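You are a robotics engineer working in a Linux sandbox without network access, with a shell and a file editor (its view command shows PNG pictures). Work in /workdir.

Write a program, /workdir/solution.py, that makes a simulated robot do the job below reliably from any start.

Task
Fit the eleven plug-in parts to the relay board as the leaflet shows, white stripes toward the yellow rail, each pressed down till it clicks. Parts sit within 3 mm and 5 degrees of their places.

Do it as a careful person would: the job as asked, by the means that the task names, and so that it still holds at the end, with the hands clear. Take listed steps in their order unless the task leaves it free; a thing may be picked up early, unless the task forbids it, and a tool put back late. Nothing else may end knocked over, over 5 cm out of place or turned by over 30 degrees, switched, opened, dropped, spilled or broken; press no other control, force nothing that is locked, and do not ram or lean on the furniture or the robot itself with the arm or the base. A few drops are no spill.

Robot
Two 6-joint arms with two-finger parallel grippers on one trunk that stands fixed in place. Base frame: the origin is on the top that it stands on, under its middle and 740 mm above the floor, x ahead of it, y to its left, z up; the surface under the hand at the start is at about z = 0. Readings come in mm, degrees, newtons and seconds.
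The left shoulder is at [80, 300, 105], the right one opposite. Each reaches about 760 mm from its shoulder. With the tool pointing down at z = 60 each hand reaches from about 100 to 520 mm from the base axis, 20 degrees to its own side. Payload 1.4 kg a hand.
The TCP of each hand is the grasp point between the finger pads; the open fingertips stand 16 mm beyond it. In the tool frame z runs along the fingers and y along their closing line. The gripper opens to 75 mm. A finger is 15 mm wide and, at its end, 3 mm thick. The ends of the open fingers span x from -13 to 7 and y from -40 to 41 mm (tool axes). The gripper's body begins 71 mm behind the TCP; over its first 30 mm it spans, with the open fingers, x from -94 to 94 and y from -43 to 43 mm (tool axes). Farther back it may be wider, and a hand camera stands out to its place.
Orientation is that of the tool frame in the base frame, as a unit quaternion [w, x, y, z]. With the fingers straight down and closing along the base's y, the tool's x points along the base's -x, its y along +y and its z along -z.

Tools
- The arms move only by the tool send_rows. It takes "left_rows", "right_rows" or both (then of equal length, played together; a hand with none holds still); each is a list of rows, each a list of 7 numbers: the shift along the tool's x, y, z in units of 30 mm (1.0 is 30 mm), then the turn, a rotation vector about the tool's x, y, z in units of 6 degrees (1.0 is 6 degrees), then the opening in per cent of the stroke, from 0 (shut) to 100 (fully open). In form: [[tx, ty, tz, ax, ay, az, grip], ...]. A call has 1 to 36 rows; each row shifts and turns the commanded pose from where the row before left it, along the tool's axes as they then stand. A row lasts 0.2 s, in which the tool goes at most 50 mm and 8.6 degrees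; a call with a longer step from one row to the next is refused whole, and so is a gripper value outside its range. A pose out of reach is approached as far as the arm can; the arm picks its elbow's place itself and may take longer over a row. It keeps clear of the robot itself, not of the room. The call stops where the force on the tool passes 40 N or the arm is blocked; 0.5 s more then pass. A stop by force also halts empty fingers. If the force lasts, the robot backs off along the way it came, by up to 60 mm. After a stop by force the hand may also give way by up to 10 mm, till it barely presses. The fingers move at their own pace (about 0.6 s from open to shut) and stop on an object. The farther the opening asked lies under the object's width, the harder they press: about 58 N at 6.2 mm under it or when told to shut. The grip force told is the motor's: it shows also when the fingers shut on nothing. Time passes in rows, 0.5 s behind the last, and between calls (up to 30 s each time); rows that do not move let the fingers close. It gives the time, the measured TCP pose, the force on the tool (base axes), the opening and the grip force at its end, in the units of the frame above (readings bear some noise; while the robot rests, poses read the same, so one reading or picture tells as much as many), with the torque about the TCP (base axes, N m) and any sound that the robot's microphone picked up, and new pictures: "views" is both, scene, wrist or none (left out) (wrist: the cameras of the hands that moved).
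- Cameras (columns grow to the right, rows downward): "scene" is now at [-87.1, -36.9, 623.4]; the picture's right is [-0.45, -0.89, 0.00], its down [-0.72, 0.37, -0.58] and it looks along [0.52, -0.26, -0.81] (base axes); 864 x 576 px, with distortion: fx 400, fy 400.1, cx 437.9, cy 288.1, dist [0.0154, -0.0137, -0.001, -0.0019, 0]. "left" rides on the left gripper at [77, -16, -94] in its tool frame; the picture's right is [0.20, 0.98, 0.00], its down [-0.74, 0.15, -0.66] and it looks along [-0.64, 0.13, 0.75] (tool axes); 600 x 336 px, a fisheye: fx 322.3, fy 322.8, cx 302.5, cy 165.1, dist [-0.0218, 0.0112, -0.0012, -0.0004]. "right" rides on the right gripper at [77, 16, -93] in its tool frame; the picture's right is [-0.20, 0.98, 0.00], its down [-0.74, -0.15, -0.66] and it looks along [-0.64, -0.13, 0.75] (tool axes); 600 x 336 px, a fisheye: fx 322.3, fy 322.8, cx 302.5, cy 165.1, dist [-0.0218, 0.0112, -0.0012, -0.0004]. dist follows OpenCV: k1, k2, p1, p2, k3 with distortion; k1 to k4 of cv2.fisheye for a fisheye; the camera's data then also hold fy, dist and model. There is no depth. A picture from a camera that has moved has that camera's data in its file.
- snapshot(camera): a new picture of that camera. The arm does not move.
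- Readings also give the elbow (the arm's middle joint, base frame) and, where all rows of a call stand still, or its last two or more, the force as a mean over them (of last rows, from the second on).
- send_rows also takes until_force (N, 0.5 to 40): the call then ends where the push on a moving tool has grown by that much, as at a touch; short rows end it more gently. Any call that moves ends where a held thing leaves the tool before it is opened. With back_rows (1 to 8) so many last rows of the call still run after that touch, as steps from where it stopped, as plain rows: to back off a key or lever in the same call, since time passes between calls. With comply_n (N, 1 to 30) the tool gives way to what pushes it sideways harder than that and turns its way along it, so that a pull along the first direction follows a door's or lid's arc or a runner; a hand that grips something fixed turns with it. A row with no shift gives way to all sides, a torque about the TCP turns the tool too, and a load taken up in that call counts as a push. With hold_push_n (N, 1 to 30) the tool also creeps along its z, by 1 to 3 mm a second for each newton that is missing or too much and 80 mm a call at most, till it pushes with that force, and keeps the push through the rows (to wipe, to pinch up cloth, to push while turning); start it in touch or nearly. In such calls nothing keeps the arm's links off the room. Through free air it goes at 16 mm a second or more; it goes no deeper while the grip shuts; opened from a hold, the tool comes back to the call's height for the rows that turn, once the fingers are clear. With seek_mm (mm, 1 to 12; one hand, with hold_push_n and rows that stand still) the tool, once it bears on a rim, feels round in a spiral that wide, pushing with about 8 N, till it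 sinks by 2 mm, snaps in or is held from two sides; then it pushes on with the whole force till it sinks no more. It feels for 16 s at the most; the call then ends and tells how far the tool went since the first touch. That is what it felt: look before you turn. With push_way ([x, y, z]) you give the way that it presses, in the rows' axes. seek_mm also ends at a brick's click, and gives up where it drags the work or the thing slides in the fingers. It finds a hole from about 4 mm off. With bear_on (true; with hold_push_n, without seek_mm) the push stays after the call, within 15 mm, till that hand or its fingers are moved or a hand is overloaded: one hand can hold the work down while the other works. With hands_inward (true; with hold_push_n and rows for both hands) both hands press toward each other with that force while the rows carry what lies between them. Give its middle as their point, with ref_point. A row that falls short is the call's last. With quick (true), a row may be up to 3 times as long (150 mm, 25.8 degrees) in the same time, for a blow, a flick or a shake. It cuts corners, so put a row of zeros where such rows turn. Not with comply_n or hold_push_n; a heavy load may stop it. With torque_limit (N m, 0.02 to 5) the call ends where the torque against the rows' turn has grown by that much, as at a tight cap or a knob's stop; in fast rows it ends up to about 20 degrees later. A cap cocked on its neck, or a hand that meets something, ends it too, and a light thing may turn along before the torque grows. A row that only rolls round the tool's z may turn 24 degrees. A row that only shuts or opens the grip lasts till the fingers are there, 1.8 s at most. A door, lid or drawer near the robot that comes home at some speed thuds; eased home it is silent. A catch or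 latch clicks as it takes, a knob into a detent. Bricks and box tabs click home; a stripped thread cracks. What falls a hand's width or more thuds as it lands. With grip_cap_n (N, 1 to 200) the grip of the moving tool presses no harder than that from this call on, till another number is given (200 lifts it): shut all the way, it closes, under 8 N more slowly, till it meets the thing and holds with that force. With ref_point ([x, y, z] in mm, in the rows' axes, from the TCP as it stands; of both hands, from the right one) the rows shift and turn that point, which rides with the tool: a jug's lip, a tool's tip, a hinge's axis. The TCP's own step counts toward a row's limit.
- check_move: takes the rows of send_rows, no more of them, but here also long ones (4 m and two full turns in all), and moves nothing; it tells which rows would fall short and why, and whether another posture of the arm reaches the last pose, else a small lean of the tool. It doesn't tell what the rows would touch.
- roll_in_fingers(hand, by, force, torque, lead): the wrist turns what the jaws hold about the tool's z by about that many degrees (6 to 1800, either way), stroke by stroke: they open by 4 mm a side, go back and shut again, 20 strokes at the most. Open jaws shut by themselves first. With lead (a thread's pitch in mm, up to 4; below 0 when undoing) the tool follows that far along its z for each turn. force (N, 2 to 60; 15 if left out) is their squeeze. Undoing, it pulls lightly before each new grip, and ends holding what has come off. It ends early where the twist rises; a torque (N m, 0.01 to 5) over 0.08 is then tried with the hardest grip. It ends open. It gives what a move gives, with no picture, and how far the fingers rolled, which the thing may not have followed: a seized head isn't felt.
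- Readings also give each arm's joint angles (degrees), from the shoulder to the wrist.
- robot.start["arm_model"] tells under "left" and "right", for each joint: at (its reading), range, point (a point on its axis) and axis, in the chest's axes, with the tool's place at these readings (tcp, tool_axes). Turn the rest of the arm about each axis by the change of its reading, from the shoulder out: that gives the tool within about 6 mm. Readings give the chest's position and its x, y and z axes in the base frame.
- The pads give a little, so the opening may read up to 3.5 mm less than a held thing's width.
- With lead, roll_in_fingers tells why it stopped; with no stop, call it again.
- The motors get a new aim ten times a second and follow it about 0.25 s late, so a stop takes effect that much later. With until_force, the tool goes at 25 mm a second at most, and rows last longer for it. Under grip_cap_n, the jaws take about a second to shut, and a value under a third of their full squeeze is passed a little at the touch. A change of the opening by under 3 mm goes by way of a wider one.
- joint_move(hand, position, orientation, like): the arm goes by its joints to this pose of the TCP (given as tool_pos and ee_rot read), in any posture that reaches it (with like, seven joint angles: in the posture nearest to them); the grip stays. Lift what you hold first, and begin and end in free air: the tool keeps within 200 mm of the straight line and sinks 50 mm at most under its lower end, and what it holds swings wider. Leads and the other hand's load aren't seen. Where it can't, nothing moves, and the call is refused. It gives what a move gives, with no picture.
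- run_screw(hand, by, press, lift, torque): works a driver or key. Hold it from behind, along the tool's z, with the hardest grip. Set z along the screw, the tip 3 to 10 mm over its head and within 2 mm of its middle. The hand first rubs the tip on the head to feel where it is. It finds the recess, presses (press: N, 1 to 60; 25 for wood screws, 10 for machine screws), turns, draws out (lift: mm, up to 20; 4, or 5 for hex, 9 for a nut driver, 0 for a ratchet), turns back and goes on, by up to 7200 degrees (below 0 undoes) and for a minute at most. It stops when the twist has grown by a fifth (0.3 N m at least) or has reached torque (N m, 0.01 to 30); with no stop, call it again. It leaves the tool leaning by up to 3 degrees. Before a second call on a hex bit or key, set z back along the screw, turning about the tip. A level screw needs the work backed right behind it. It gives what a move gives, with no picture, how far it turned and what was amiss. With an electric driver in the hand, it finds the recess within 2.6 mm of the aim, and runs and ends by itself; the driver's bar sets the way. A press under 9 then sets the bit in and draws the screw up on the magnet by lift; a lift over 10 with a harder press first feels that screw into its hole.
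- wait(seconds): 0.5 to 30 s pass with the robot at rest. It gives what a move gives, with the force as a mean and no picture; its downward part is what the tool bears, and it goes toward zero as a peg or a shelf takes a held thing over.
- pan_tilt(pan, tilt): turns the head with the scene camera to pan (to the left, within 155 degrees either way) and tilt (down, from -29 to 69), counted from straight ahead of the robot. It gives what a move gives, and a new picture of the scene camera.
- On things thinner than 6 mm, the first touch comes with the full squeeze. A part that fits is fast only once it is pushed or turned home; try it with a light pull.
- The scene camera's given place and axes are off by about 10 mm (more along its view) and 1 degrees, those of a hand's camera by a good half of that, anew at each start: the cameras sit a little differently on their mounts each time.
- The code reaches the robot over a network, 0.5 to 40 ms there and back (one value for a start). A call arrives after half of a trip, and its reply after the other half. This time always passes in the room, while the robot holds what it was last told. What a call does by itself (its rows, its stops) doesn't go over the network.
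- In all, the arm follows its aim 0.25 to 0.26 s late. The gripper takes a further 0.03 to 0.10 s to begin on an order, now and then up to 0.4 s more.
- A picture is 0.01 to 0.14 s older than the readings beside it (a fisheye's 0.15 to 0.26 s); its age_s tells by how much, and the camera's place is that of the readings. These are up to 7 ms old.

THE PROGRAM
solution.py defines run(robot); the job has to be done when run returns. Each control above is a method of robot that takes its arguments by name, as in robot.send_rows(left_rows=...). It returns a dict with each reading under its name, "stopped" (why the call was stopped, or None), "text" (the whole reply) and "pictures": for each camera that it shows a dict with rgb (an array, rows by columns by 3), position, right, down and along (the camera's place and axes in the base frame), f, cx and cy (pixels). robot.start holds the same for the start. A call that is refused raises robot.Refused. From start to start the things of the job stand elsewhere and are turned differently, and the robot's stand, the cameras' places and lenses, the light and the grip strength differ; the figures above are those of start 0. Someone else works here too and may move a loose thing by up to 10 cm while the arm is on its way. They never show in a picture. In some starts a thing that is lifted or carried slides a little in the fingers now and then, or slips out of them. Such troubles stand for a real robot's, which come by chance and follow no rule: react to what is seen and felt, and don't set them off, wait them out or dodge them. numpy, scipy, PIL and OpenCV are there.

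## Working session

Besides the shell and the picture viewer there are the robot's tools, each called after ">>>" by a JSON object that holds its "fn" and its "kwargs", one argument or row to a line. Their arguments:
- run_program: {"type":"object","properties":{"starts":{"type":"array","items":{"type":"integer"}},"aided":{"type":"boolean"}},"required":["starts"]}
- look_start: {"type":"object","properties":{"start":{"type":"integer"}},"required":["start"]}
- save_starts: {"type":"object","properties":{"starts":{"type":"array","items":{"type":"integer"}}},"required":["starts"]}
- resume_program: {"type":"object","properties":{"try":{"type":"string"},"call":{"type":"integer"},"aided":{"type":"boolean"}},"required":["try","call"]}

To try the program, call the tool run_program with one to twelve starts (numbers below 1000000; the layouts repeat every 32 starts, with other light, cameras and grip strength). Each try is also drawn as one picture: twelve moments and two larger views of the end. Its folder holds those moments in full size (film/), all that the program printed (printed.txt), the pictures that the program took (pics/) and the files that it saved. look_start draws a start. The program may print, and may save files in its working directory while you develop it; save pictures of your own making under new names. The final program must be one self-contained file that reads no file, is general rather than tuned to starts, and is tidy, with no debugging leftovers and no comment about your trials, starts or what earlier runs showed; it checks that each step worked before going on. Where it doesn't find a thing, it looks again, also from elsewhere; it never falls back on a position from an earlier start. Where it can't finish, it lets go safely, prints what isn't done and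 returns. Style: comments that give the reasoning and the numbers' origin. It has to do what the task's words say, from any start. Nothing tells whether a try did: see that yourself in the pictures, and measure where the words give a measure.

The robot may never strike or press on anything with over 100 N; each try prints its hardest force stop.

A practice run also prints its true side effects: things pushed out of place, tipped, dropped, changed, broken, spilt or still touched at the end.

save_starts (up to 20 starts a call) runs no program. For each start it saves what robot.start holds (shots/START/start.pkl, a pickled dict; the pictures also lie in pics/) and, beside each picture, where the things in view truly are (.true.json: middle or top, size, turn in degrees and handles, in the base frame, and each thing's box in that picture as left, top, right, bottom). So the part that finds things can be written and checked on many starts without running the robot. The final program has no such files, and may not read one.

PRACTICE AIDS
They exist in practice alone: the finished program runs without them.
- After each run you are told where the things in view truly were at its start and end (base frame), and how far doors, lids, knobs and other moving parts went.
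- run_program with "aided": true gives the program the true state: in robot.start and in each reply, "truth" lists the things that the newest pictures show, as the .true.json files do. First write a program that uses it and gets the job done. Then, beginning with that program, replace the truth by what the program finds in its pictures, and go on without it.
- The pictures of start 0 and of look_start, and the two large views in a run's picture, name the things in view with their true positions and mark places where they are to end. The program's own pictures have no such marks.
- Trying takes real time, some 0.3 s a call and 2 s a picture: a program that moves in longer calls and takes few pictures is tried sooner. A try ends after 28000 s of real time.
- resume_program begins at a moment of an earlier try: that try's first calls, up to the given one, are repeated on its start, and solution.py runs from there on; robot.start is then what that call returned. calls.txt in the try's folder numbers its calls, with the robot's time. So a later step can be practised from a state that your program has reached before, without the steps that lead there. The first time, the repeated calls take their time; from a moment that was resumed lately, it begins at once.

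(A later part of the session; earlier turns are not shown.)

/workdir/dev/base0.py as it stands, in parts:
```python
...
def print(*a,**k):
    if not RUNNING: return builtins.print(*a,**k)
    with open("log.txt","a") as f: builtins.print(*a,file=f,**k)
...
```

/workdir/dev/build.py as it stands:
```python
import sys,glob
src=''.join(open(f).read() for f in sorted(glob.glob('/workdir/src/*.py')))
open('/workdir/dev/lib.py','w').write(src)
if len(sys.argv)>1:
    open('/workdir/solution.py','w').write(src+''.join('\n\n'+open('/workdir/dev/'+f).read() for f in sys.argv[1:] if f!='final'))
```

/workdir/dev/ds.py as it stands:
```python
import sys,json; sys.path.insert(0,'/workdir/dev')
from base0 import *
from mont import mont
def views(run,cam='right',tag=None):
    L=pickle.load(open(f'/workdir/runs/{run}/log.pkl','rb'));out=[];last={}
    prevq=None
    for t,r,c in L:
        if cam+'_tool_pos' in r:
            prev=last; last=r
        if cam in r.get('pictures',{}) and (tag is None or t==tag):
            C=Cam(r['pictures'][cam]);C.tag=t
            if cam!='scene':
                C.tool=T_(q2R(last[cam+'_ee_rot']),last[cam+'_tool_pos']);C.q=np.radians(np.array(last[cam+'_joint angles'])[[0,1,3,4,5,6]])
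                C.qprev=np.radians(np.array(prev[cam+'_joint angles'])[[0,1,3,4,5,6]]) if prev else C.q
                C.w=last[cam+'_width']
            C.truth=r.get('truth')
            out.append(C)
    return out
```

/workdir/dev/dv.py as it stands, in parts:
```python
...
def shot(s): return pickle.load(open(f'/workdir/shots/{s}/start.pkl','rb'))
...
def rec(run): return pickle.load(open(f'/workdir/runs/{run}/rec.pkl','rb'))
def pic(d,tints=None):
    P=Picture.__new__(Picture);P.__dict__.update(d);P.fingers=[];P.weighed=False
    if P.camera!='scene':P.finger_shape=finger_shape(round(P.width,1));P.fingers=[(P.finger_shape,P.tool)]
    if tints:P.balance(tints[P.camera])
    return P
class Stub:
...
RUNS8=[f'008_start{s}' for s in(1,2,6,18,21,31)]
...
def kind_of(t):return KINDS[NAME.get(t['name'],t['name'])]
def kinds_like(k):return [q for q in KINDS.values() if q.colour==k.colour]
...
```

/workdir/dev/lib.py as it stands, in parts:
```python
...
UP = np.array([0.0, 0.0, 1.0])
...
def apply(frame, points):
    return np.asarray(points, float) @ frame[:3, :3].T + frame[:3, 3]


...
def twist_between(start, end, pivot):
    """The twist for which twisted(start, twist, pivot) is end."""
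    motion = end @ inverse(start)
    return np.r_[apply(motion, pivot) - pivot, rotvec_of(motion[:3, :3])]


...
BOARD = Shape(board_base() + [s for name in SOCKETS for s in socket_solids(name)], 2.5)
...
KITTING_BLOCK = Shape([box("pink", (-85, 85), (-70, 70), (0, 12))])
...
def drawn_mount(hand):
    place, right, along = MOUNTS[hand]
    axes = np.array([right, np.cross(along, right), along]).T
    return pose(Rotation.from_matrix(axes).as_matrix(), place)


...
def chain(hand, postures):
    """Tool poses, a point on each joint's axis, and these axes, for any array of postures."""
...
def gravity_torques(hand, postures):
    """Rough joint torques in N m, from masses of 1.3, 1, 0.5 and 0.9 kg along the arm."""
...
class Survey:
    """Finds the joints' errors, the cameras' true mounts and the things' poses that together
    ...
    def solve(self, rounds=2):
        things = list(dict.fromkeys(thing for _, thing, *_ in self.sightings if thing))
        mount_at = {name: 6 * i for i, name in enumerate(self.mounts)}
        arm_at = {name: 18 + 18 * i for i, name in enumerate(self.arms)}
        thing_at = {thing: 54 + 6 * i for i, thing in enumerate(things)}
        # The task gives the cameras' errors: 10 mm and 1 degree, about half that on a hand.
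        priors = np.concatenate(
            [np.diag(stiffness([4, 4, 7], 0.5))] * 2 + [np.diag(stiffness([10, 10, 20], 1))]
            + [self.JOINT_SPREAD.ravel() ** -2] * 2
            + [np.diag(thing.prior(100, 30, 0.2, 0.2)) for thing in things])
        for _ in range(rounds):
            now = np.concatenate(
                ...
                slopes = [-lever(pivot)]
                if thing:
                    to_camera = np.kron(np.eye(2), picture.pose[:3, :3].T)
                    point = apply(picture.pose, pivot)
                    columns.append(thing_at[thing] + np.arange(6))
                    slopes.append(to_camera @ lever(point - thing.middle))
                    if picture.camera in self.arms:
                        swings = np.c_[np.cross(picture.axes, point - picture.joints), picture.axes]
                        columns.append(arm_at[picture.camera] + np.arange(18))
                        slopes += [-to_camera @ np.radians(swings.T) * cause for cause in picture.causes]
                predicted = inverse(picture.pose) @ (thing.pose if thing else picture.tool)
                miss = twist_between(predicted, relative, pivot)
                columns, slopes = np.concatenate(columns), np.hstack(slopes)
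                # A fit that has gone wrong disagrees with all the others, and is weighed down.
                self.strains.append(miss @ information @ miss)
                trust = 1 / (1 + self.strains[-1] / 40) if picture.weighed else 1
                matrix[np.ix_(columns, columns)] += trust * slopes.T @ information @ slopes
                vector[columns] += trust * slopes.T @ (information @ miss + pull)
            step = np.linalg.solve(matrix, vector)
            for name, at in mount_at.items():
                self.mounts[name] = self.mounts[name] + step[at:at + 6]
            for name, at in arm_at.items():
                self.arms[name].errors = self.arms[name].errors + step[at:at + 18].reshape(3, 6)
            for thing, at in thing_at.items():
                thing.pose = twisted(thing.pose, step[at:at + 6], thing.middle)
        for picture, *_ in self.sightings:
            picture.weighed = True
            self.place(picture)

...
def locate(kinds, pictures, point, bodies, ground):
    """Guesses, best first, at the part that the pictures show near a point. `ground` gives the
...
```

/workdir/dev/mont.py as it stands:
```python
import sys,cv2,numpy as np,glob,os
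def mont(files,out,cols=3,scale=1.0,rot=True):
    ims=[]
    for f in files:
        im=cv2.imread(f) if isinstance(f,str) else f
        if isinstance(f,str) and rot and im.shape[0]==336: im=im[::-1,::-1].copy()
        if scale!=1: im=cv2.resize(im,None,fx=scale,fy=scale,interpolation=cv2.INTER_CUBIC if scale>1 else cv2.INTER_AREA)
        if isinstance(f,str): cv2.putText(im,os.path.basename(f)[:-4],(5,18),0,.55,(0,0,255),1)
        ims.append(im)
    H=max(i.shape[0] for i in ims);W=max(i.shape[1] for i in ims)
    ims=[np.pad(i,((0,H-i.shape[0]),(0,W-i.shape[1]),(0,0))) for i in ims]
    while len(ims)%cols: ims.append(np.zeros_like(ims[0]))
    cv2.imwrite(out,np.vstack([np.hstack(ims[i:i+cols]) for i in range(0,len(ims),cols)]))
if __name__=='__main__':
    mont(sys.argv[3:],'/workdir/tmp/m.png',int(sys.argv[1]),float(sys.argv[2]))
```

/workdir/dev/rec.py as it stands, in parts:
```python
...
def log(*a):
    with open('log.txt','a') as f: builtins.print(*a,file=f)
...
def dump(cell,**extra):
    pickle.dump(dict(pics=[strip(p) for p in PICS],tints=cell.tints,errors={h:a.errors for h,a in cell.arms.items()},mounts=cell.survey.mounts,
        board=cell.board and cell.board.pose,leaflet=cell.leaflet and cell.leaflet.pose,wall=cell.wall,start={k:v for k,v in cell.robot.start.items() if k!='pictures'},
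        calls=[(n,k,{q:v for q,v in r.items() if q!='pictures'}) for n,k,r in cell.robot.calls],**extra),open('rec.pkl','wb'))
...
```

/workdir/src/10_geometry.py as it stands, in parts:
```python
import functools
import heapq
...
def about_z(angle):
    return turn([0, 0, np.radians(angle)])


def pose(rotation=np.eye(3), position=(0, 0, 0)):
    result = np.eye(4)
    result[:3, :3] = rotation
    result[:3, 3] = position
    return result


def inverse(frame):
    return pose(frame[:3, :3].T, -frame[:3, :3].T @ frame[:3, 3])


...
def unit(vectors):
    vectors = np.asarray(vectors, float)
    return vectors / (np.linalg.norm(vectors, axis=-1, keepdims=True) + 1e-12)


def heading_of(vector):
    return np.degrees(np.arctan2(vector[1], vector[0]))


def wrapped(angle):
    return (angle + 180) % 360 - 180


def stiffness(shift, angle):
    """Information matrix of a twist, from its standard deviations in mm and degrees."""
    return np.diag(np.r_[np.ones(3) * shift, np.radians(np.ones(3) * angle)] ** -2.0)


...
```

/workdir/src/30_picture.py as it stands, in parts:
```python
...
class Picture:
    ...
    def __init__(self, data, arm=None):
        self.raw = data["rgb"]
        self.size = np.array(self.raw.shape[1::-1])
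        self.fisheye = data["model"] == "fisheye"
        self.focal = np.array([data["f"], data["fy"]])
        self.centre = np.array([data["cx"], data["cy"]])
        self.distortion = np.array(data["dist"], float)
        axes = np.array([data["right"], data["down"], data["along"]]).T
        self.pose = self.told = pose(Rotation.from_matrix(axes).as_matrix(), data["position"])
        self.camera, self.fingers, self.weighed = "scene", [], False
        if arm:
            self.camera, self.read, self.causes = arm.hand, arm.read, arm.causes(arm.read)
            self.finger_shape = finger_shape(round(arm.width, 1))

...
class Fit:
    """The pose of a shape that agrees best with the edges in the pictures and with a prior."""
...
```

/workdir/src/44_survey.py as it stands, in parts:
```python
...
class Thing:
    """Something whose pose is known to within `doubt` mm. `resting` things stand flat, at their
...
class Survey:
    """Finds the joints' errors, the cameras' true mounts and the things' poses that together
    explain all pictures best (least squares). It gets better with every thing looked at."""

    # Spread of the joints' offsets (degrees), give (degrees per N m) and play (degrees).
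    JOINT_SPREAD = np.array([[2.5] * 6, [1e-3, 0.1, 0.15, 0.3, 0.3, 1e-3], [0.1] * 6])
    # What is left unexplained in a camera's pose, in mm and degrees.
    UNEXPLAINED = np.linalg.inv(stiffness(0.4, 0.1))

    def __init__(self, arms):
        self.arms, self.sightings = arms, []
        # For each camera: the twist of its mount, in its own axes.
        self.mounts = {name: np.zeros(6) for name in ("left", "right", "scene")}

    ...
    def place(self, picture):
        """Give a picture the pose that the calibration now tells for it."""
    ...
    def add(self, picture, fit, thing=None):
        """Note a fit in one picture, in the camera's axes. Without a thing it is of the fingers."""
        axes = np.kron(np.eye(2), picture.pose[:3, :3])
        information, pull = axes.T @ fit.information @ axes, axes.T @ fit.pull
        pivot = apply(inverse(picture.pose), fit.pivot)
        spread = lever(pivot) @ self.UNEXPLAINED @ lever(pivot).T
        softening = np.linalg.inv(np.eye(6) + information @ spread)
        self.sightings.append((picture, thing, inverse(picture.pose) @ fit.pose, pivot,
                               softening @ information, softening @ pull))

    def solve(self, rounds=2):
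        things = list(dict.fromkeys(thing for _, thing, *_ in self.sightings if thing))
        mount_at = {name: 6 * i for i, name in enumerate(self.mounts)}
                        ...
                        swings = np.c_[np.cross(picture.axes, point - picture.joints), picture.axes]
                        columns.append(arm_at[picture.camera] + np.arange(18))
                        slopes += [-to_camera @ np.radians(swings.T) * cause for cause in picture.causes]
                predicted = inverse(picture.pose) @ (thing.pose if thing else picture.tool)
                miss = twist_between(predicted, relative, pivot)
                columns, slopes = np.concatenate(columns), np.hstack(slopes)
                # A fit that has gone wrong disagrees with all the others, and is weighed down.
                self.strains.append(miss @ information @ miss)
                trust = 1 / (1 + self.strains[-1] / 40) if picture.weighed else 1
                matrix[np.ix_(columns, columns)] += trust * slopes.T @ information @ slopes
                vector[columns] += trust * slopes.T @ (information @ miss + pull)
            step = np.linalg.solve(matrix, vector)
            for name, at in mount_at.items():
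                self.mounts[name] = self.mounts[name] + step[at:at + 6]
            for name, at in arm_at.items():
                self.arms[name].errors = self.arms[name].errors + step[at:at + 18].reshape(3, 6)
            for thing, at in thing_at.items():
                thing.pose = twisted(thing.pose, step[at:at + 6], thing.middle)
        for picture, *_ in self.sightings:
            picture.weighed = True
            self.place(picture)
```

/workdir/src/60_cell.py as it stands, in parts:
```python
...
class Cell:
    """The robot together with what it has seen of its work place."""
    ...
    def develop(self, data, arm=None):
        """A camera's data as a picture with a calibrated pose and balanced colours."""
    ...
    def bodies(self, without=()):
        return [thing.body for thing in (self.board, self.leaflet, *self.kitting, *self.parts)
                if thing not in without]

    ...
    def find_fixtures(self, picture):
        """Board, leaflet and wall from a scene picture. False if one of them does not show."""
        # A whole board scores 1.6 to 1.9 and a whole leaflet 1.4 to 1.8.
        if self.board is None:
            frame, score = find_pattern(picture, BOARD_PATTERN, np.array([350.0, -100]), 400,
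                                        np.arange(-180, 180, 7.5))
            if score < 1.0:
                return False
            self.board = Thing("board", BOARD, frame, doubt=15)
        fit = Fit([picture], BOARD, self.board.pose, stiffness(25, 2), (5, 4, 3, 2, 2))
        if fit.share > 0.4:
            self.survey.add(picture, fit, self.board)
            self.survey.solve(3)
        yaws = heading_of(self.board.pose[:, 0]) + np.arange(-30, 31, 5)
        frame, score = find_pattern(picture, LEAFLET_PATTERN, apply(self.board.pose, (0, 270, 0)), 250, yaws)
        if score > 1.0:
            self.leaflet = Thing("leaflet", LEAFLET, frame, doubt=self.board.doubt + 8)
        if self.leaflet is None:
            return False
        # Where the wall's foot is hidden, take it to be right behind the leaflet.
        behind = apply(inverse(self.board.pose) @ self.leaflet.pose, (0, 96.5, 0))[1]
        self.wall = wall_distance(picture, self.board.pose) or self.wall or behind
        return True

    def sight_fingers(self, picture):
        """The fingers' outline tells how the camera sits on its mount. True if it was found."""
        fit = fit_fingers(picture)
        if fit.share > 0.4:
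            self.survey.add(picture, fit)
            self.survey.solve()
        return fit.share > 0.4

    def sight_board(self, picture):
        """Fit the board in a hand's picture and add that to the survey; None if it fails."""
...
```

```bash
cd /workdir; export OMP_NUM_THREADS=1 OPENBLAS_NUM_THREADS=1; python3 - <<'E'
p='src/44_survey.py';s=open(p).read()
s=s.replace('''        self.sightings.append((picture, thing, inverse(picture.pose) @ fit.pose, pivot,
                               softening @ information, softening @ pull))

    def solve(self, rounds=2):
''','''        view = copy.copy(picture)
        view.raw = view.rgb = view.features = None
        self.sightings.append((view, thing, inverse(picture.pose) @ fit.pose, pivot,
                               softening @ information, softening @ pull))

    def solve(self, pictures, rounds=3):
        """Improve all unknowns, and place these pictures anew."""
''')
s=s.replace('''        for picture, *_ in self.sightings:
            picture.weighed = True
            self.place(picture)
''','''        self.weighed = len(self.sightings)
        for picture in pictures:
            self.place(picture)
''')
s=s.replace("trust = 1 / (1 + self.strains[-1] / 40) if picture.weighed else 1","trust = 1 / (1 + self.strains[-1] / 40) if len(self.strains) <= self.weighed else 1")
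s=s.replace("self.arms, self.sightings = arms, []","self.arms, self.sightings, self.weighed = arms, [], 0")
s=s.replace("[1e-3, 0.1, 0.15, 0.3, 0.3, 1e-3], [0.1] * 6]","[1e-3, 0.15, 0.2, 0.4, 0.4, 1e-3], [0.12] * 6]")
open(p,'w').write(s)
p='src/60_cell.py';s=open(p).read()
s=s.replace("self.survey.solve(3)","self.survey.solve([picture])").replace("self.survey.solve()","self.survey.solve([picture])")
open(p,'w').write(s)
p='src/30_picture.py';s=open(p).read()
s=s.replace('self.camera, self.fingers, self.weighed = "scene", [], False','self.camera, self.fingers = "scene", []')
open(p,'w').write(s)
p='src/10_geometry.py';s=open(p).read()
s=s.replace("import functools","import copy\nimport functools")
open(p,'w').write(s)
E
python3 dev/build.py; cat > dev/replay8.py <<'E'
import sys;sys.path.insert(0,'/workdir/dev')
from dv import *
for run in RUNS8[int(sys.argv[1])::2]:
    D=rec(run);s=int(run.split('start')[1]);st=shot(s);c=Cell(Stub(st));S=c.survey
    c.find_fixtures(c.develop(st['pictures']['scene']))
    for h,a in c.arms.items():c.sight_fingers(c.develop(st['pictures'][h],a))
    c.kitting=[Thing('k',KITTING_BLOCK,pose(about_z(t['yaw']),[*t['centre'][:2],0]),doubt=10) for t in D['truth'] if t['name']=='kitting block']
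    groups={}
    for d in D['pics']:
        if d['camera']=='scene':continue
        if d['tag']=='board':
            P=pic(d,D['tints']);S.place(P);c.sight_fingers(P) if len(S.sightings)%3==0 else 0;c.sight_board(P)
        elif isinstance(d['tag'],tuple):groups.setdefault(tuple(d['tag'][1]['centre']),[]).append(d)
    print(run,'board',c.board.pose[:3,3],'strain',np.percentile(S.strains,[50,90,100]).round(1))
    off=np.zeros(3)
    for key,ds in groups.items():
        t=ds[0]['tag'][1];k=kind_of(t);Ps=[pic(d,D['tints']) for d in ds]
        for P in Ps:S.place(P)
        g=locate(kinds_like(k),Ps[:2],np.array(key)+off,c.bodies(),c.ground)
        if not g:print('  ',k.name,'NONE');continue
        g=g[0];th=Thing(g.kind,g.kind.shape,g.pose,g.resting);out=[]
        for P in Ps:
            f=Fit([P],g.kind.shape,g.pose,stiffness(4,2),(8,6,4,3,2,2),c.bodies())
            d=(f.pose-g.pose)@np.r_[g.kind.shape.middle,1];v=unit(g.middle-P.eye);out.append('%.2f:%.1f/%.1f'%(f.share,np.linalg.norm(d[:3]-v*(v@d[:3])),v@d[:3]))
            if f.share>.55 and len(out)<=2:S.add(P,f,th)
        S.solve([])
        print('  ',Ps[0].camera[0],k.name[:12],'ok' if g.kind is k else 'KIND',t['tilt'],'%.0f'%np.degrees(np.arccos(g.pose[2,2])),'dyaw %.0f'%wrapped(heading_of(g.pose[:,0])-t['yaw']),g.resting,(g.middle-key).round(1),'%.2f'%g.filled,*out,np.round(S.strains[-2:]))
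E
python3 dev/replay8.py 0 > /tmp/o0 & python3 dev/replay8.py 1 >/tmp/o1; wait; cat /tmp/o0 /tmp/o1
```

```text
008_start1 board [ 328.1  -209.65   -0.07] strain [ 2.7  9.9 14. ]
   l orange relay ok 0 1 dyaw -1 True [ -0.6 -16.4  -3.4] 0.86 0.78:0.3/3.3 0.68:0.1/2.7 0.76:1.0/1.8 0.81:2.0/2.4 [6. 3.]
   l orange relay ok 0 1 dyaw -1 True [  8.7 -10.6   1. ] 0.81 0.90:0.3/1.1 0.83:0.5/0.3 0.80:1.1/2.7 0.76:1.9/1.9 [2. 3.]
   l red fuse ok 88 89 dyaw -1 True [ 1.6 -7.6  3.8] 0.81 0.80:0.2/0.1 0.83:0.3/0.1 0.82:1.4/0.5 0.11:4.6/-0.3 [0. 2.]
   l buzzer ok 0 0 dyaw -2 True [  1.3 -14.8  -2.1] 0.93 0.88:0.1/1.8 0.93:0.1/-1.2 0.89:0.5/2.2 0.89:1.0/0.2 [3. 2.]
   l 4-way termin ok 0 1 dyaw -1 True [  6.2 -15.4  -0.9] 0.93 0.83:0.2/-0.5 0.81:0.8/-0.3 0.86:0.4/0.6 0.89:0.5/0.5 [1. 2.]
   r blue relay ok 65 65 dyaw -2 False [-2.5 -9.3  1.3] 0.82 0.55:0.3/1.3 0.73:0.6/3.0 0.62:1.5/0.1 0.60:1.5/2.7 [2. 0.]
   r blue relay ok 0 1 dyaw -1 True [-14.1 -11.6  -1.3] 0.88 0.60:0.9/2.8 0.64:0.5/-1.5 0.58:0.7/3.0 0.79:1.8/1.1 [3. 4.]
   r yellow fuse ok 88 90 dyaw -2 True [-11.3  -5.9   2.3] 0.88 0.79:0.8/-0.3 0.80:0.1/-1.4 0.75:1.5/1.4 0.65:1.1/1.4 [1. 2.]
   r processor mo ok 20 20 dyaw -2 False [-11.6  -9.7  -0.6] 0.80 0.60:0.4/1.4 0.71:0.0/1.4 0.52:1.6/0.8 0.68:0.8/1.6 [2. 2.]
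   r 3-way termin ok 0 0 dyaw -1 True [-10.7 -14.5  -0.7] 0.90 0.86:0.1/0.2 0.85:0.1/1.5 0.76:1.7/1.7 0.81:2.2/3.0 [1. 1.]
   r 6-way termin ok 0 1 dyaw -1 True [-15.7  -7.9   2.4] 0.74 0.77:0.1/-0.3 0.79:0.3/1.3 0.78:0.2/0.8 0.67:0.4/-0.5 [0. 4.]
008_start6 board [ 373.74 -116.4    -0.13] strain [ 2.1  6.2 12.7]
   l orange relay ok 0 3 dyaw 1 False [-7.1  1.2  1.4] 0.86 0.85:0.9/6.3 0.92:0.1/0.9 0.78:2.4/4.1 0.85:0.7/4.3 [6. 4.]
   l red fuse ok 94 94 dyaw 180 False [-4.7 -1.8  3.1] 0.74 0.71:0.9/-0.1 0.78:0.1/2.0 0.74:1.0/1.3 0.74:1.4/0.3 [0. 1.]
   l buzzer ok 118 117 dyaw -1 False [-4.7 -1.5 -0.1] 0.82 0.79:0.2/3.5 0.80:0.2/-0.2 0.74:0.3/1.3 0.60:0.7/-2.6 [4. 2.]
   l 4-way termin ok 0 0 dyaw 0 True [-4.9 -1.3 -0.6] 0.98 0.87:0.2/1.5 0.67:0.3/0.9 0.76:0.3/2.3 0.67:0.6/-1.3 [1. 2.]
   r blue relay ok 0 1 dyaw 0 False [-2.9  2.3  4.8] 0.80 0.69:0.3/5.0 0.53:0.4/3.0 0.55:0.4/3.5 [2. 0.]
   r orange relay ok 0 1 dyaw 1 True [-4.8  0.8  3. ] 0.73 0.85:0.6/4.3 0.80:0.2/1.9 0.66:0.3/4.4 0.67:1.1/3.1 [11.  4.]
   r blue relay ok 90 90 dyaw -97 True [-6.7 -0.3 -1. ] 0.79 0.72:0.4/2.9 0.65:0.6/2.8 0.60:1.6/0.7 0.85:1.1/1.8 [7. 6.]
   r yellow fuse ok 88 90 dyaw 1 True [-4.5 -2.2 -2.7] 0.90 0.82:0.3/-1.6 0.59:0.1/-1.5 0.66:0.9/3.3 0.74:0.6/0.6 [0. 1.]
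   r processor mo ok 0 2 dyaw -0 False [-7.9 -0.4 -1.4] 0.84 0.62:0.1/1.0 0.69:0.1/2.0 0.64:0.9/1.8 0.82:0.7/-1.0 [3. 5.]
   r 3-way termin ok 0 0 dyaw -1 True [-5.   0.5 -1. ] 0.88 0.71:0.4/-1.1 0.85:0.5/0.6 0.84:1.7/0.5 0.68:1.5/-1.0 [2. 9.]
   r 6-way termin ok 0 1 dyaw 0 True [-5.7  0.7  0.4] 0.98 0.78:0.1/-0.9 0.87:0.1/-0.4 0.73:1.3/2.0 0.82:1.1/-0.6 [1. 1.]
008_start21 board [ 448.53 -176.81    0.17] strain [2.8 5.3 9.2]
   l blue relay ok 0 0 dyaw 3 True [-4.8  4.5 -0.6] 0.65 0.76:3.8/2.9 0.47:4.2/-0.3 [4. 3.]
   l orange relay ok 0 1 dyaw 1 True [-12.2   9.5   0. ] 0.62 0.79:0.2/0.8 0.83:5.9/4.4 0.79:3.8/4.9 0.93:2.6/0.3 [5. 7.]
   l orange relay ok 0 1 dyaw 1 True [-5.   9.5  2.2] 0.93 0.71:0.3/3.6 0.74:0.1/2.1 0.66:1.7/3.2 0.72:2.4/4.1 [8. 6.]
   l buzzer ok 0 1 dyaw 0 True [-7.5 10.1 -0.1] 0.82 0.87:0.4/0.3 0.85:0.4/0.6 0.89:2.6/-0.9 0.82:0.3/-0.6 [2. 2.]
   r blue relay ok 0 2 dyaw 1 False [ 1.1 10.6  0.8] 0.81 0.41:0.7/2.2 0.60:0.5/3.3 0.27:0.6/2.2 0.71:0.9/3.9 [2. 0.]
   r red fuse ok 86 87 dyaw -167 False [-4.7 10.6  3. ] 0.24 0.39:0.4/-0.2 0.23:1.2/-10.1 0.26:2.5/1.8 0.43:1.3/-2.4 [2. 0.]
   r yellow fuse ok 88 90 dyaw 1 True [ 0.4 15.4 -5.4] 0.83 0.76:0.2/1.2 0.69:0.1/2.3 0.67:0.8/1.4 0.76:1.4/1.6 [0. 0.]
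   r processor mo ok 0 1 dyaw 2 True [-0.7 13.5 -1.5] 0.86 0.74:0.8/4.5 0.52:0.5/1.9 0.69:1.0/1.2 0.86:1.7/3.1 [2. 6.]
   r 3-way termin ok 0 0 dyaw 2 True [ 1.8 10.4 -0.8] 0.82 0.68:0.3/0.9 0.76:0.1/1.5 0.64:2.3/0.5 0.81:1.0/-0.1 [0. 1.]
   r 6-way termin ok 90 90 dyaw 0 True [ 0.6 13.9 -0.8] 0.92 0.26:0.4/0.2 0.47:0.1/-0.0 0.43:0.7/2.6 0.58:1.6/-2.6 [0. 1.]
   r 4-way termin ok 0 1 dyaw 1 True [1.4 9.5 5.4] 0.73 0.87:0.1/4.7 0.61:3.2/3.4 0.85:3.2/2.8 0.77:0.7/4.1 [7. 9.]
008_start2 board [ 459.43 -192.41    0.07] strain [ 0.8 12.1 28.5]
   l red fuse ok 89 90 dyaw 179 True [11.4 -4.1  0.9] 0.80 0.86:2.4/0.4 0.83:0.1/1.2 0.78:0.4/0.3 0.77:2.3/0.6 [1. 1.]
   l buzzer ok 0 0 dyaw -1 True [12.6 -3.6  0.4] 0.98 0.78:0.1/2.0 0.90:0.0/1.9 0.91:1.1/2.0 0.90:0.7/-1.5 [1. 1.]
   l 4-way termin ok 0 1 dyaw -0 True [15.  -4.6 -3.1] 0.93 0.73:0.3/-1.1 0.84:0.7/-2.0 0.69:4.0/-1.6 0.76:3.9/-2.3 [1. 1.]
   r blue relay ok 0 0 dyaw -1 True [10.1 -1.9  1.7] 0.90 0.43:0.2/-0.5 0.51:0.3/2.1 0.58:0.5/1.3 0.65:1.3/1.9 [1. 1.]
   r orange relay ok 0 141 dyaw 177 False [11.   0.1  7.4] 0.59 0.38:2.0/4.1 0.21:0.2/2.6 0.11:2.6/1.8 0.08:1.5/1.5 [1. 1.]
   r orange relay ok 0 0 dyaw -0 True [12.5  3.8  5.4] 0.75 0.79:0.3/2.0 0.78:0.4/2.8 0.65:0.7/0.9 0.76:1.0/2.4 [3. 6.]
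   r blue relay ok 0 1 dyaw -5 True [10.4 -8.2 -0.4] 0.86 0.68:0.9/-0.3 0.70:0.1/3.9 0.58:2.1/1.8 0.74:1.7/6.7 [ 3. 10.]
   r yellow fuse ok 88 89 dyaw -1 True [ 7.4 -4.   0.8] 0.89 0.76:1.3/-1.1 0.80:0.1/1.7 0.69:0.3/-0.1 0.84:0.5/-1.4 [2. 2.]
   r processor mo ok 0 1 dyaw -0 True [ 6.5 -5.1  0.6] 0.84 0.74:0.2/2.5 0.73:0.1/2.5 0.71:0.7/2.9 0.80:0.5/0.3 [10.  8.]
   r 3-way termin ok 11 11 dyaw -1 False [ 7.3 -7.2 -2. ] 0.87 0.67:0.3/0.5 0.63:0.0/1.2 0.72:0.3/0.4 0.76:1.0/-1.7 [1. 1.]
   r 6-way termin ok 0 1 dyaw -1 False [  4.8 -10.5  -4.6] 0.92 0.77:0.4/2.7 0.90:0.2/0.1 0.87:1.0/2.7 0.92:1.6/1.0 [2. 1.]
008_start18 board [ 449.82 -173.11   -0.02] strain [ 1.6  7.8 12.7]
   l orange relay ok 0 1 dyaw 3 True [-4.8 12.8  2.1] 0.88 0.66:0.6/3.4 0.82:0.6/4.0 0.76:1.7/2.9 0.91:1.1/-1.6 [7. 5.]
   l red fuse ok 88 89 dyaw -177 False [-7.6  6.7  6.3] 0.56 0.67:1.8/-1.5 0.78:0.0/1.0 0.76:0.8/-0.8 0.75:1.7/2.7 [3. 2.]
   l buzzer ok 39 40 dyaw 7 False [-5.   3.6  8.1] 0.85 0.70:0.3/3.5 0.73:0.9/0.5 0.64:0.9/2.1 0.71:2.6/2.8 [6. 1.]
   r blue relay ok 0 1 dyaw 3 True [5.  8.9 2. ] 0.90 0.77:0.0/2.1 0.57:0.2/-0.6 0.76:0.7/1.5 0.72:0.8/2.5 [2. 1.]
   r orange relay ok 0 1 dyaw 5 False [-0.3  9.9  1.9] 0.86 0.68:0.2/3.1 0.55:0.4/2.7 0.52:0.7/-0.2 0.55:1.0/1.8 [8. 8.]
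   r blue relay ok 0 70 dyaw -178 False [7.7 8.4 2. ] 0.81 0.30:0.2/-1.5 0.39:0.3/0.8 0.06:2.8/3.1 0.17:1.3/3.5 [9. 8.]
   r yellow fuse ok 88 89 dyaw -177 False [-1.9 19.6 -6. ] 0.74 0.92:0.1/1.6 0.77:4.2/-1.3 0.79:5.5/1.2 0.86:4.7/0.5 [6. 5.]
   r processor mo ok 0 178 dyaw -1 False [ 2.9 28.9 -3.9] 0.46 0.37:1.3/1.1 0.30:1.3/4.5 0.40:0.9/2.7 0.58:5.4/3.3 [6. 6.]
   r 3-way termin ok 0 0 dyaw 3 True [12.7 18.9 -1.5] 0.88 0.91:0.1/2.5 0.76:0.6/0.5 0.87:0.9/2.1 0.77:1.5/0.9 [2. 1.]
   r 6-way termin ok 0 1 dyaw 3 True [ 7.6 27.6 -5.4] 0.88 0.85:0.7/0.7 0.88:0.3/1.8 0.84:2.4/0.9 0.85:0.7/1.5 [1. 2.]
   r 4-way termin ok 90 88 dyaw 2 False [-1.6  4.3  3.3] 0.78 0.69:0.3/2.2 0.84:0.1/0.4 0.75:0.6/1.8 0.64:0.3/1.2 [2. 1.]
008_start31 board [ 375.48 -265.67   -0.25] strain [ 1.9  7.7 13. ]
   l blue relay ok 0 0 dyaw -1 True [ 2.4 -4.6  1.7] 0.73 0.74:0.2/-0.4 0.42:0.3/-2.5 0.73:0.9/1.7 0.78:1.5/2.2 [2. 1.]
   l buzzer ok 0 1 dyaw -0 True [ 4.1 -1.7  3. ] 0.92 0.87:0.1/1.4 0.91:1.2/2.1 0.85:2.2/0.7 0.93:1.2/-1.5 [1. 1.]
   r orange relay ok 0 0 dyaw 1 True [-3.9 -4.7  2.5] 0.84 0.82:0.2/1.9 0.65:1.2/1.3 [5. 2.]
   r orange relay ok 0 1 dyaw -4 True [ 0.4 -4.7  1.6] 0.88 0.73:0.5/1.9 0.84:0.6/2.1 0.79:0.6/0.1 0.79:0.9/-0.7 [10.  3.]
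   r blue relay ok 0 1 dyaw -2 True [ -3.3 -10.3   1. ] 0.76 0.58:0.5/3.5 0.47:0.2/-0.1 0.53:1.2/2.0 0.71:1.6/1.1 [2. 3.]
   r red fuse ok 88 90 dyaw 180 True [-3.1 -4.2  2.7] 0.72 0.74:2.4/1.2 0.77:0.1/2.9 0.69:1.1/0.9 0.55:1.6/-0.4 [5. 5.]
   r yellow fuse ok 123 122 dyaw -1 False [ -2.8 -10.2   1.2] 0.91 0.65:0.1/-0.9 0.54:0.2/0.5 0.27:0.9/-0.9 0.57:1.1/0.7 [6. 0.]
   r processor mo ok 0 1 dyaw -1 True [ -4.2 -12.9   2.4] 0.82 0.70:0.3/4.4 0.75:0.9/1.8 0.74:2.7/3.8 0.61:0.2/2.1 [6. 3.]
   r 3-way termin ok 0 1 dyaw -1 True [ -5.4 -10.3   4. ] 0.76 0.75:0.2/1.4 0.78:0.1/2.1 0.75:0.1/0.1 0.78:0.4/0.6 [1. 2.]
   r 6-way termin ok 90 90 dyaw -0 True [ -3.5 -12.4   2.7] 0.89 0.56:0.4/1.6 0.67:0.4/2.2 0.63:0.6/1.0 0.62:0.8/-4.0 [1. 1.]
   r 4-way termin ok 0 0 dyaw -1 True [ 0.8 -5.9  1.9] 0.85 0.85:0.1/-0.4 0.87:0.3/0.5 0.75:0.6/1.3 0.79:1.2/0.9 [1. 1.]
```

```bash
cd /workdir; export OMP_NUM_THREADS=1 OPENBLAS_NUM_THREADS=1; cat > /tmp/a.py <<'E'
import sys;sys.path.insert(0,'/workdir/dev')
from dv import *
D=rec('008_start1');C=D['calls']
for n,k,r in C[6:9]:print(n,{q:v for q,v in r.items() if q not in('truth','text')})
out=[]
for d in D['pics']:
    if d['camera']!='scene':
        T=chain(d['camera'],d['read'])[0]@drawn_mount(d['camera']);out.append(twist_between(T,d['told'],T[:3,3])*[1,1,1,57,57,57])
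print(np.std(out,0),np.mean(out,0));print(np.array(out)[:12])
E
python3 /tmp/a.py; cat dev/kfit.py | head -50
```

```text
send_rows {'stopped': None, 'clock': 22.2, 'left_tool_pos': [322.7, 255.7, 211.8], 'left_ee_rot': [0.338, 0.082, 0.937, -0.031], 'left_ft_force': [1.1, -0.1, 0.8], 'left_moment': [-0.01, 0.03, 0.0], 'left_width': 74.9, 'left_gripper_force': 0.0, 'left_joint angles': [9.3, -25.2, 0.0, 110.3, 55.2, 89.5, -0.4], 'left_elbow': [-28.9, 311.5, 346.6], 'right_tool_pos': [281.9, -190.0, 117.4], 'right_ee_rot': [0.086, 0.762, -0.487, 0.418], 'right_ft_force': [0.1, -0.1, 1.3], 'right_moment': [0.04, 0.01, -0.05], 'right_width': 75.1, 'right_gripper_force': 0.1, 'right_joint angles': [61.9, 7.4, 0.0, 121.0, 70.3, 137.9, -44.5], 'right_elbow': [86.5, -253.2, 367.2], "right joints allow a turn about the tool's z of": [170.0, -70.0], 'chest position': [0.1, -0.0, 105.0], 'chest axes': [[1.0, 0.0, 0.0], [0.0, 1.0, 0.0], [0.0, 0.0, 1.0]], 'head pan, tilt': [-44.9, 43.5]}
snapshot {'stopped': None, 'taken': ''}
send_rows {'stopped': None, 'clock': 25.5, 'left_tool_pos': [322.7, 255.7, 211.8], 'left_ee_rot': [0.338, 0.082, 0.937, -0.031], 'left_ft_force': [0.4, -0.1, 0.5], 'left_moment': [-0.04, 0.03, 0.05], 'left_width': 74.9, 'left_gripper_force': 0.2, 'left_joint angles': [9.3, -25.2, 0.0, 110.3, 55.2, 89.5, -0.4], 'left_elbow': [-28.9, 311.5, 346.6], 'right_tool_pos': [344.3, -243.1, 117.1], 'right_ee_rot': [-0.01, 0.802, -0.597, 0.003], 'right_ft_force': [0.5, 0.0, -1.2], 'right_moment': [-0.02, -0.03, -0.01], 'right_width': 75.1, 'right_gripper_force': 0.1, 'right_joint angles': [19.8, 2.8, 0.0, 103.5, 72.6, 89.7, -86.8], 'right_elbow': [89.0, -289.4, 368.6], "right joints allow a turn about the tool's z of": [220.0, -30.0], 'chest position': [0.1, -0.0, 105.0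], 'chest axes': [[1.0, 0.0, 0.0], [0.0, 1.0, 0.0], [0.0, 0.0, 1.0]], 'head pan, tilt': [-44.9, 43.5]}
[0.2  0.86 0.17 0.03 0.03 0.04] [-0.6  -0.27  0.3  -0.02 -0.02  0.01]
[[-0.51  0.74  0.38 -0.02  0.01 -0.06]
 [-0.42  0.13  0.46  0.05 -0.05 -0.  ]
 [-0.34  0.59  0.22 -0.01 -0.03 -0.01]
 [-0.49  0.59  0.51 -0.04 -0.02  0.05]
 [-0.51  0.46  0.42  0.01  0.01 -0.01]
 [-0.56  0.59  0.31 -0.08 -0.13  0.02]
 [-0.4   0.22  0.39 -0.11  0.01  0.02]
 [-0.61  0.41  0.41  0.01 -0.06  0.09]
 [-1.01 -1.62  0.39 -0.06 -0.03  0.  ]
 [-0.63 -1.36  0.4  -0.07  0.    0.05]
 [-0.69 -1.57  0.47 -0.03 -0.04  0.04]
 [-0.42 -1.42  0.56 -0.01 -0.01  0.04]]
import sys; sys.path.insert(0,'/workdir/dev')
from ds import *
from scipy.optimize import least_squares
def se3(x): return T_(rv(np.radians(x[3:])),x[:3])
def levers(k,q):
    F,J,P=k.fk(q,True);A=J[3:].T
    # point masses: elbow, wrist, gripper
    pts=[(P[2],1.3,2),(P[3],1.0,3),(P[4],.5,4),((F@[-40,0,-110,1])[:3],.9,6)]
    tau=np.zeros(6)
    for p,m,n in pts:
        for i in range(min(n,6)): tau[i]+=A[i]@np.cross(p-P[i],[0,0,-9.81*m])/1000
    return tau
def fit(k,obs,B0,X0,use,verbose=True):
    tau=np.array([levers(k,o[1]) for o in obs]);sg=np.array([np.sign(o[1]-o[2]) for o in obs])
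    def model(x,q,t,s):
        dq=x[12:18]+x[18:24]*t+x[24:30]*s+x[30:36]*np.tanh(t/.1)+x[36:42]*(q-k.at)
        return np.linalg.inv(B0@se3(x[:6]))@k.fk(q+np.radians(dq))@X0@se3(x[6:12])
    sig=np.r_[[20,20,3,.01,.01,5],[6]*3,[1]*3,[3]*6,[1 if 'g' in use else 1e-4]*6,[1 if 'b' in use else 1e-4]*6,[1 if 's' in use else 1e-4]*6,[1 if 'k' in use else 1e-4]*6]
    def res(x,pr=True):
        r=[]
        for o,t,s in zip(obs,tau,sg):
            M=model(x,o[1],t,s);r.append(np.r_[(M[:3,3]-o[0][:3,3])/.7,np.degrees(logR(M[:3,:3]@o[0][:3,:3].T))/.2])
        return np.r_[np.ravel(r),x/sig] if pr else np.array(r)*[.7,.7,.7,.2,.2,.2]
    x=least_squares(res,np.zeros(42),loss='soft_l1',x_scale=sig,max_nfev=30).x
    r=res(x,False)
    if verbose:
        print(use,'med',np.median(np.abs(r),0)*1.48,'rms',r.std(0))
        for n,v in zip(('B','X','off','grav','back','sgn','gain'),x.reshape(7,6)):
            if np.abs(v).max()>.002:print('   ',n,v)
    return x,model,r
if __name__=='__main__':
    G,D=pickle.load(open('tmp/ba2.pkl','rb'));d=pickle.load(open('shots/0/start.pkl','rb'))
    k=Kin(d['arm_model']['right'],np.array(d['chest position']))
    print(np.sort([s[-1][1] for s in D]))
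    obs=[(T,q,qp) for T,T0,tl,q,qp,s in D if s[1]>.35];X0=np.linalg.inv(D[0][2])@D[0][1];B0=T_(Rz(-90),[340,-300,0])
    for use in sys.argv[1:]:
        x,model,r=fit(k,obs,B0,X0,use)
    pickle.dump([model(x,q,levers(k,q),np.sign(q-qp)) for T,T0,tl,q,qp,s in D],open('tmp/init.pkl','wb'))
```

```bash
cd /workdir; export OMP_NUM_THREADS=1 OPENBLAS_NUM_THREADS=1; cat > dev/sights.py <<'E'
import sys;sys.path.insert(0,'/workdir/dev')
from dv import *
OUT={}
for run in RUNS8[int(sys.argv[1])::2]:
    D=rec(run);s=int(run.split('start')[1]);st=shot(s);c=Cell(Stub(st));S=c.survey
    c.find_fixtures(c.develop(st['pictures']['scene']))
    for h,a in c.arms.items():c.sight_fingers(c.develop(st['pictures'][h],a))
    c.kitting=[Thing('k',KITTING_BLOCK,pose(about_z(t['yaw']),[*t['centre'][:2],0]),doubt=10) for t in D['truth'] if t['name']=='kitting block']
    groups={}
    for d in D['pics']:
        if d['camera']=='scene':continue
        if d['tag']=='board':
            P=pic(d,D['tints']);S.place(P);c.sight_fingers(P) if len(S.sightings)%3==0 else 0;c.sight_board(P)
        elif isinstance(d['tag'],tuple):groups.setdefault(tuple(d['tag'][1]['centre']),[]).append(d)
    for key,ds in groups.items():
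        t=ds[0]['tag'][1];k=kind_of(t);Ps=[pic(d,D['tints']) for d in ds]
        for P in Ps:
            S.place(P);f=Fit([P],BOARD,c.board.pose,stiffness(10,2),(6,4,3,2,2))
            if f.share>.55 and f.matched>150:S.add(P,f,c.board)
        S.solve(Ps)
        g=locate([k],Ps[:2],np.array(key),c.bodies(),c.ground)
        if not g or abs(np.degrees(np.arccos(g[0].pose[2,2]))-t['tilt'])>6:continue
        g=g[0];th=Thing(k.name,g.kind.shape,g.pose,t['tilt']==0);th.t=t
        if th.resting:th.first_pose=pose(about_z(heading_of(g.pose[:,0])),[*g.pose[:2,3],t['foot_top_z'][0]])
        for P in Ps:
            f=Fit([P],g.kind.shape,g.pose,stiffness(4,2),(8,6,4,3,2,2),c.bodies())
            if f.share>.55:S.add(P,f,th)
        S.solve([])
    c.robot=None;[setattr(a,'robot',None) for a in c.arms.values()];OUT[run]=c
pickle.dump(OUT,open(f'tmp/sights{sys.argv[1]}.pkl','wb'))
E
python3 dev/sights.py 0 & python3 dev/sights.py 1; wait
cat > dev/sfit.py <<'E'
import sys;sys.path.insert(0,'/workdir/dev')
from dv import *
import inspect,textwrap
src=textwrap.dedent(inspect.getsource(Survey.solve))
def load():return {**pickle.load(open('tmp/sights0.pkl','rb')),**pickle.load(open('tmp/sights1.pkl','rb'))}
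def tq(h,read):
    t=gravity_torques(h,read);T,J,A=chain(h,read)
    t[5]=np.cross(apply(T,[20,0,-100])-J[5],-0.00981*.3*UP)@A[5]
    t[4]=(np.cross(apply(T,[20,0,-100])-J[4],-0.00981*.3*UP)+np.cross(56*T[:3,2],-0.00981*.6*UP))@A[4];return t
F=dict(o=(lambda v:np.ones(6),[2.5]*6),g=(lambda v:tq(v.camera,v.read),[1e-3,.3,.3,.5,.5,.5]),p=(lambda v:v.c0[2],[.15]*6),
  s=(lambda v:np.tanh(tq(v.camera,v.read)/.05),[1e-3,1e-3,1e-3,.3,.3,.3]),k=(lambda v:np.radians(v.read-[0,20,90,50,0,0]),[.5]*6),
  e=(lambda v:np.cos(np.radians(v.read-[0,20,90,50,0,0]))-1,[.5]*6),P=(lambda v:v.c0[2]*(abs(tq(v.camera,v.read))<.1),[1e-3]*3+[.2]*3))
for use in sys.argv[1:]:
    n=len(use);code=src.replace('18 + 18 * i',f'18+{6*n}*i').replace('54 + 6',f'{18+12*n}+6').replace('at + 18].reshape(3, 6)',f'at+{6*n}].reshape(-1,6)').replace('np.arange(18)',f'np.arange({6*n})').replace('self.weighed = len','self.ev=(np.linalg.slogdet(matrix)[1]-np.log(priors).sum()+(priors*now**2).sum());self.weighed = len')
    ns=dict(vars(lib));exec(code,ns);Survey.solve=ns['solve'];Survey.JOINT_SPREAD=np.array([F[u][1] for u in use]);tot=[];E=[];allst=[]
    for run,c in load().items():
        S=c.survey
        for v,*_ in S.sightings:
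            if v.camera!='scene':v.c0=v.causes;v.causes=np.array([F[u][0](v) for u in use])
        for a in c.arms.values():a.errors=np.vstack([a.errors[0],np.zeros((n-1,6))])
        S.solve([],6);st=np.array(S.strains);tot.append(S.ev+(40*np.log(1+st/40)).sum());E.append(c.arms['right'].errors);allst+=list(st)
    print(use,np.round(tot),round(sum(tot)),'median strain',np.median(allst).round(1));print('  mean',np.mean(E,0)[1:].round(2).tolist(),'\n  std',np.std(E,0)[1:].round(2).tolist())
E
python3 dev/sfit.py ogp ogps ogpk ogpke ogpsP og op
```

```text
ogp [1291. 1460. 1219. 1321. 1261. 1250.] 7801 median strain 5.0
  mean [[0.0, 0.02, -0.04, 0.36, -0.0, -0.01], [-0.11, 0.01, -0.01, -0.04, -0.06, -0.08]] 
  std [[0.0, 0.01, 0.08, 0.13, 0.25, 0.41], [0.03, 0.03, 0.02, 0.02, 0.03, 0.05]]
ogps [1296. 1450. 1221. 1319. 1270. 1232.] 7787 median strain 4.9
  mean [[0.0, 0.01, -0.06, 0.14, -0.03, -0.22], [-0.11, -0.0, -0.01, -0.03, -0.06, -0.08], [0.0, -0.0, 0.0, 0.13, -0.01, 0.04]] 
  std [[0.0, 0.01, 0.07, 0.1, 0.33, 0.25], [0.03, 0.03, 0.02, 0.02, 0.03, 0.04], [0.0, 0.0, 0.0, 0.05, 0.07, 0.06]]
ogpk [1289. 1393. 1198. 1329. 1255. 1240.] 7705 median strain 4.3
  mean [[0.0, 0.01, -0.09, 0.62, -0.14, -0.09], [-0.12, 0.0, -0.0, -0.03, -0.06, -0.06], [0.08, 0.0, -0.12, 0.26, -0.07, -0.01]] 
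  std [[0.0, 0.06, 0.08, 0.29, 0.16, 0.34], [0.02, 0.03, 0.02, 0.02, 0.03, 0.08], [0.09, 0.49, 0.07, 0.18, 0.17, 0.04]]
ogpke [1286. 1401. 1200. 1331. 1229. 1230.] 7677 median strain 4.0
  mean [[0.0, 0.01, -0.12, 0.67, -0.21, -0.17], [-0.12, 0.0, -0.0, -0.02, -0.06, -0.05], [0.13, 0.03, -0.08, 0.23, -0.09, -0.02], [0.15, -0.02, 0.15, 0.45, 0.24, 0.06]] 
  std [[0.0, 0.04, 0.1, 0.23, 0.17, 0.33], [0.02, 0.03, 0.02, 0.03, 0.02, 0.07], [0.1, 0.26, 0.09, 0.2, 0.16, 0.04], [0.15, 0.35, 0.17, 0.44, 0.16, 0.08]]
ogpsP [1307. 1456. 1192. 1322. 1266. 1232.] 7776 median strain 4.6
  mean [[0.0, 0.01, -0.06, 0.13, -0.0, -0.06], [-0.12, -0.0, -0.02, -0.05, -0.03, 0.08], [0.0, -0.0, 0.0, 0.13, -0.0, 0.07], [-0.0, -0.0, 0.0, 0.07, -0.04, -0.18]] 
  std [[0.0, 0.01, 0.07, 0.11, 0.32, 0.17], [0.03, 0.03, 0.02, 0.03, 0.03, 0.12], [0.0, 0.0, 0.0, 0.04, 0.08, 0.07], [0.0, 0.0, 0.0, 0.1, 0.05, 0.09]]
og [1337. 1520. 1271. 1475. 1336. 1263.] 8202 median strain 6.9
  mean [[0.0, 0.02, -0.07, 0.44, 0.06, 0.37]] 
  std [[0.0, 0.01, 0.09, 0.12, 0.23, 0.5]]
op [1314. 1599. 1286. 1324. 1283. 1262.] 8068 median strain 5.7
  mean [[-0.11, 0.02, -0.0, -0.08, -0.05, -0.08]] 
  std [[0.03, 0.03, 0.02, 0.03, 0.04, 0.05]]
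```

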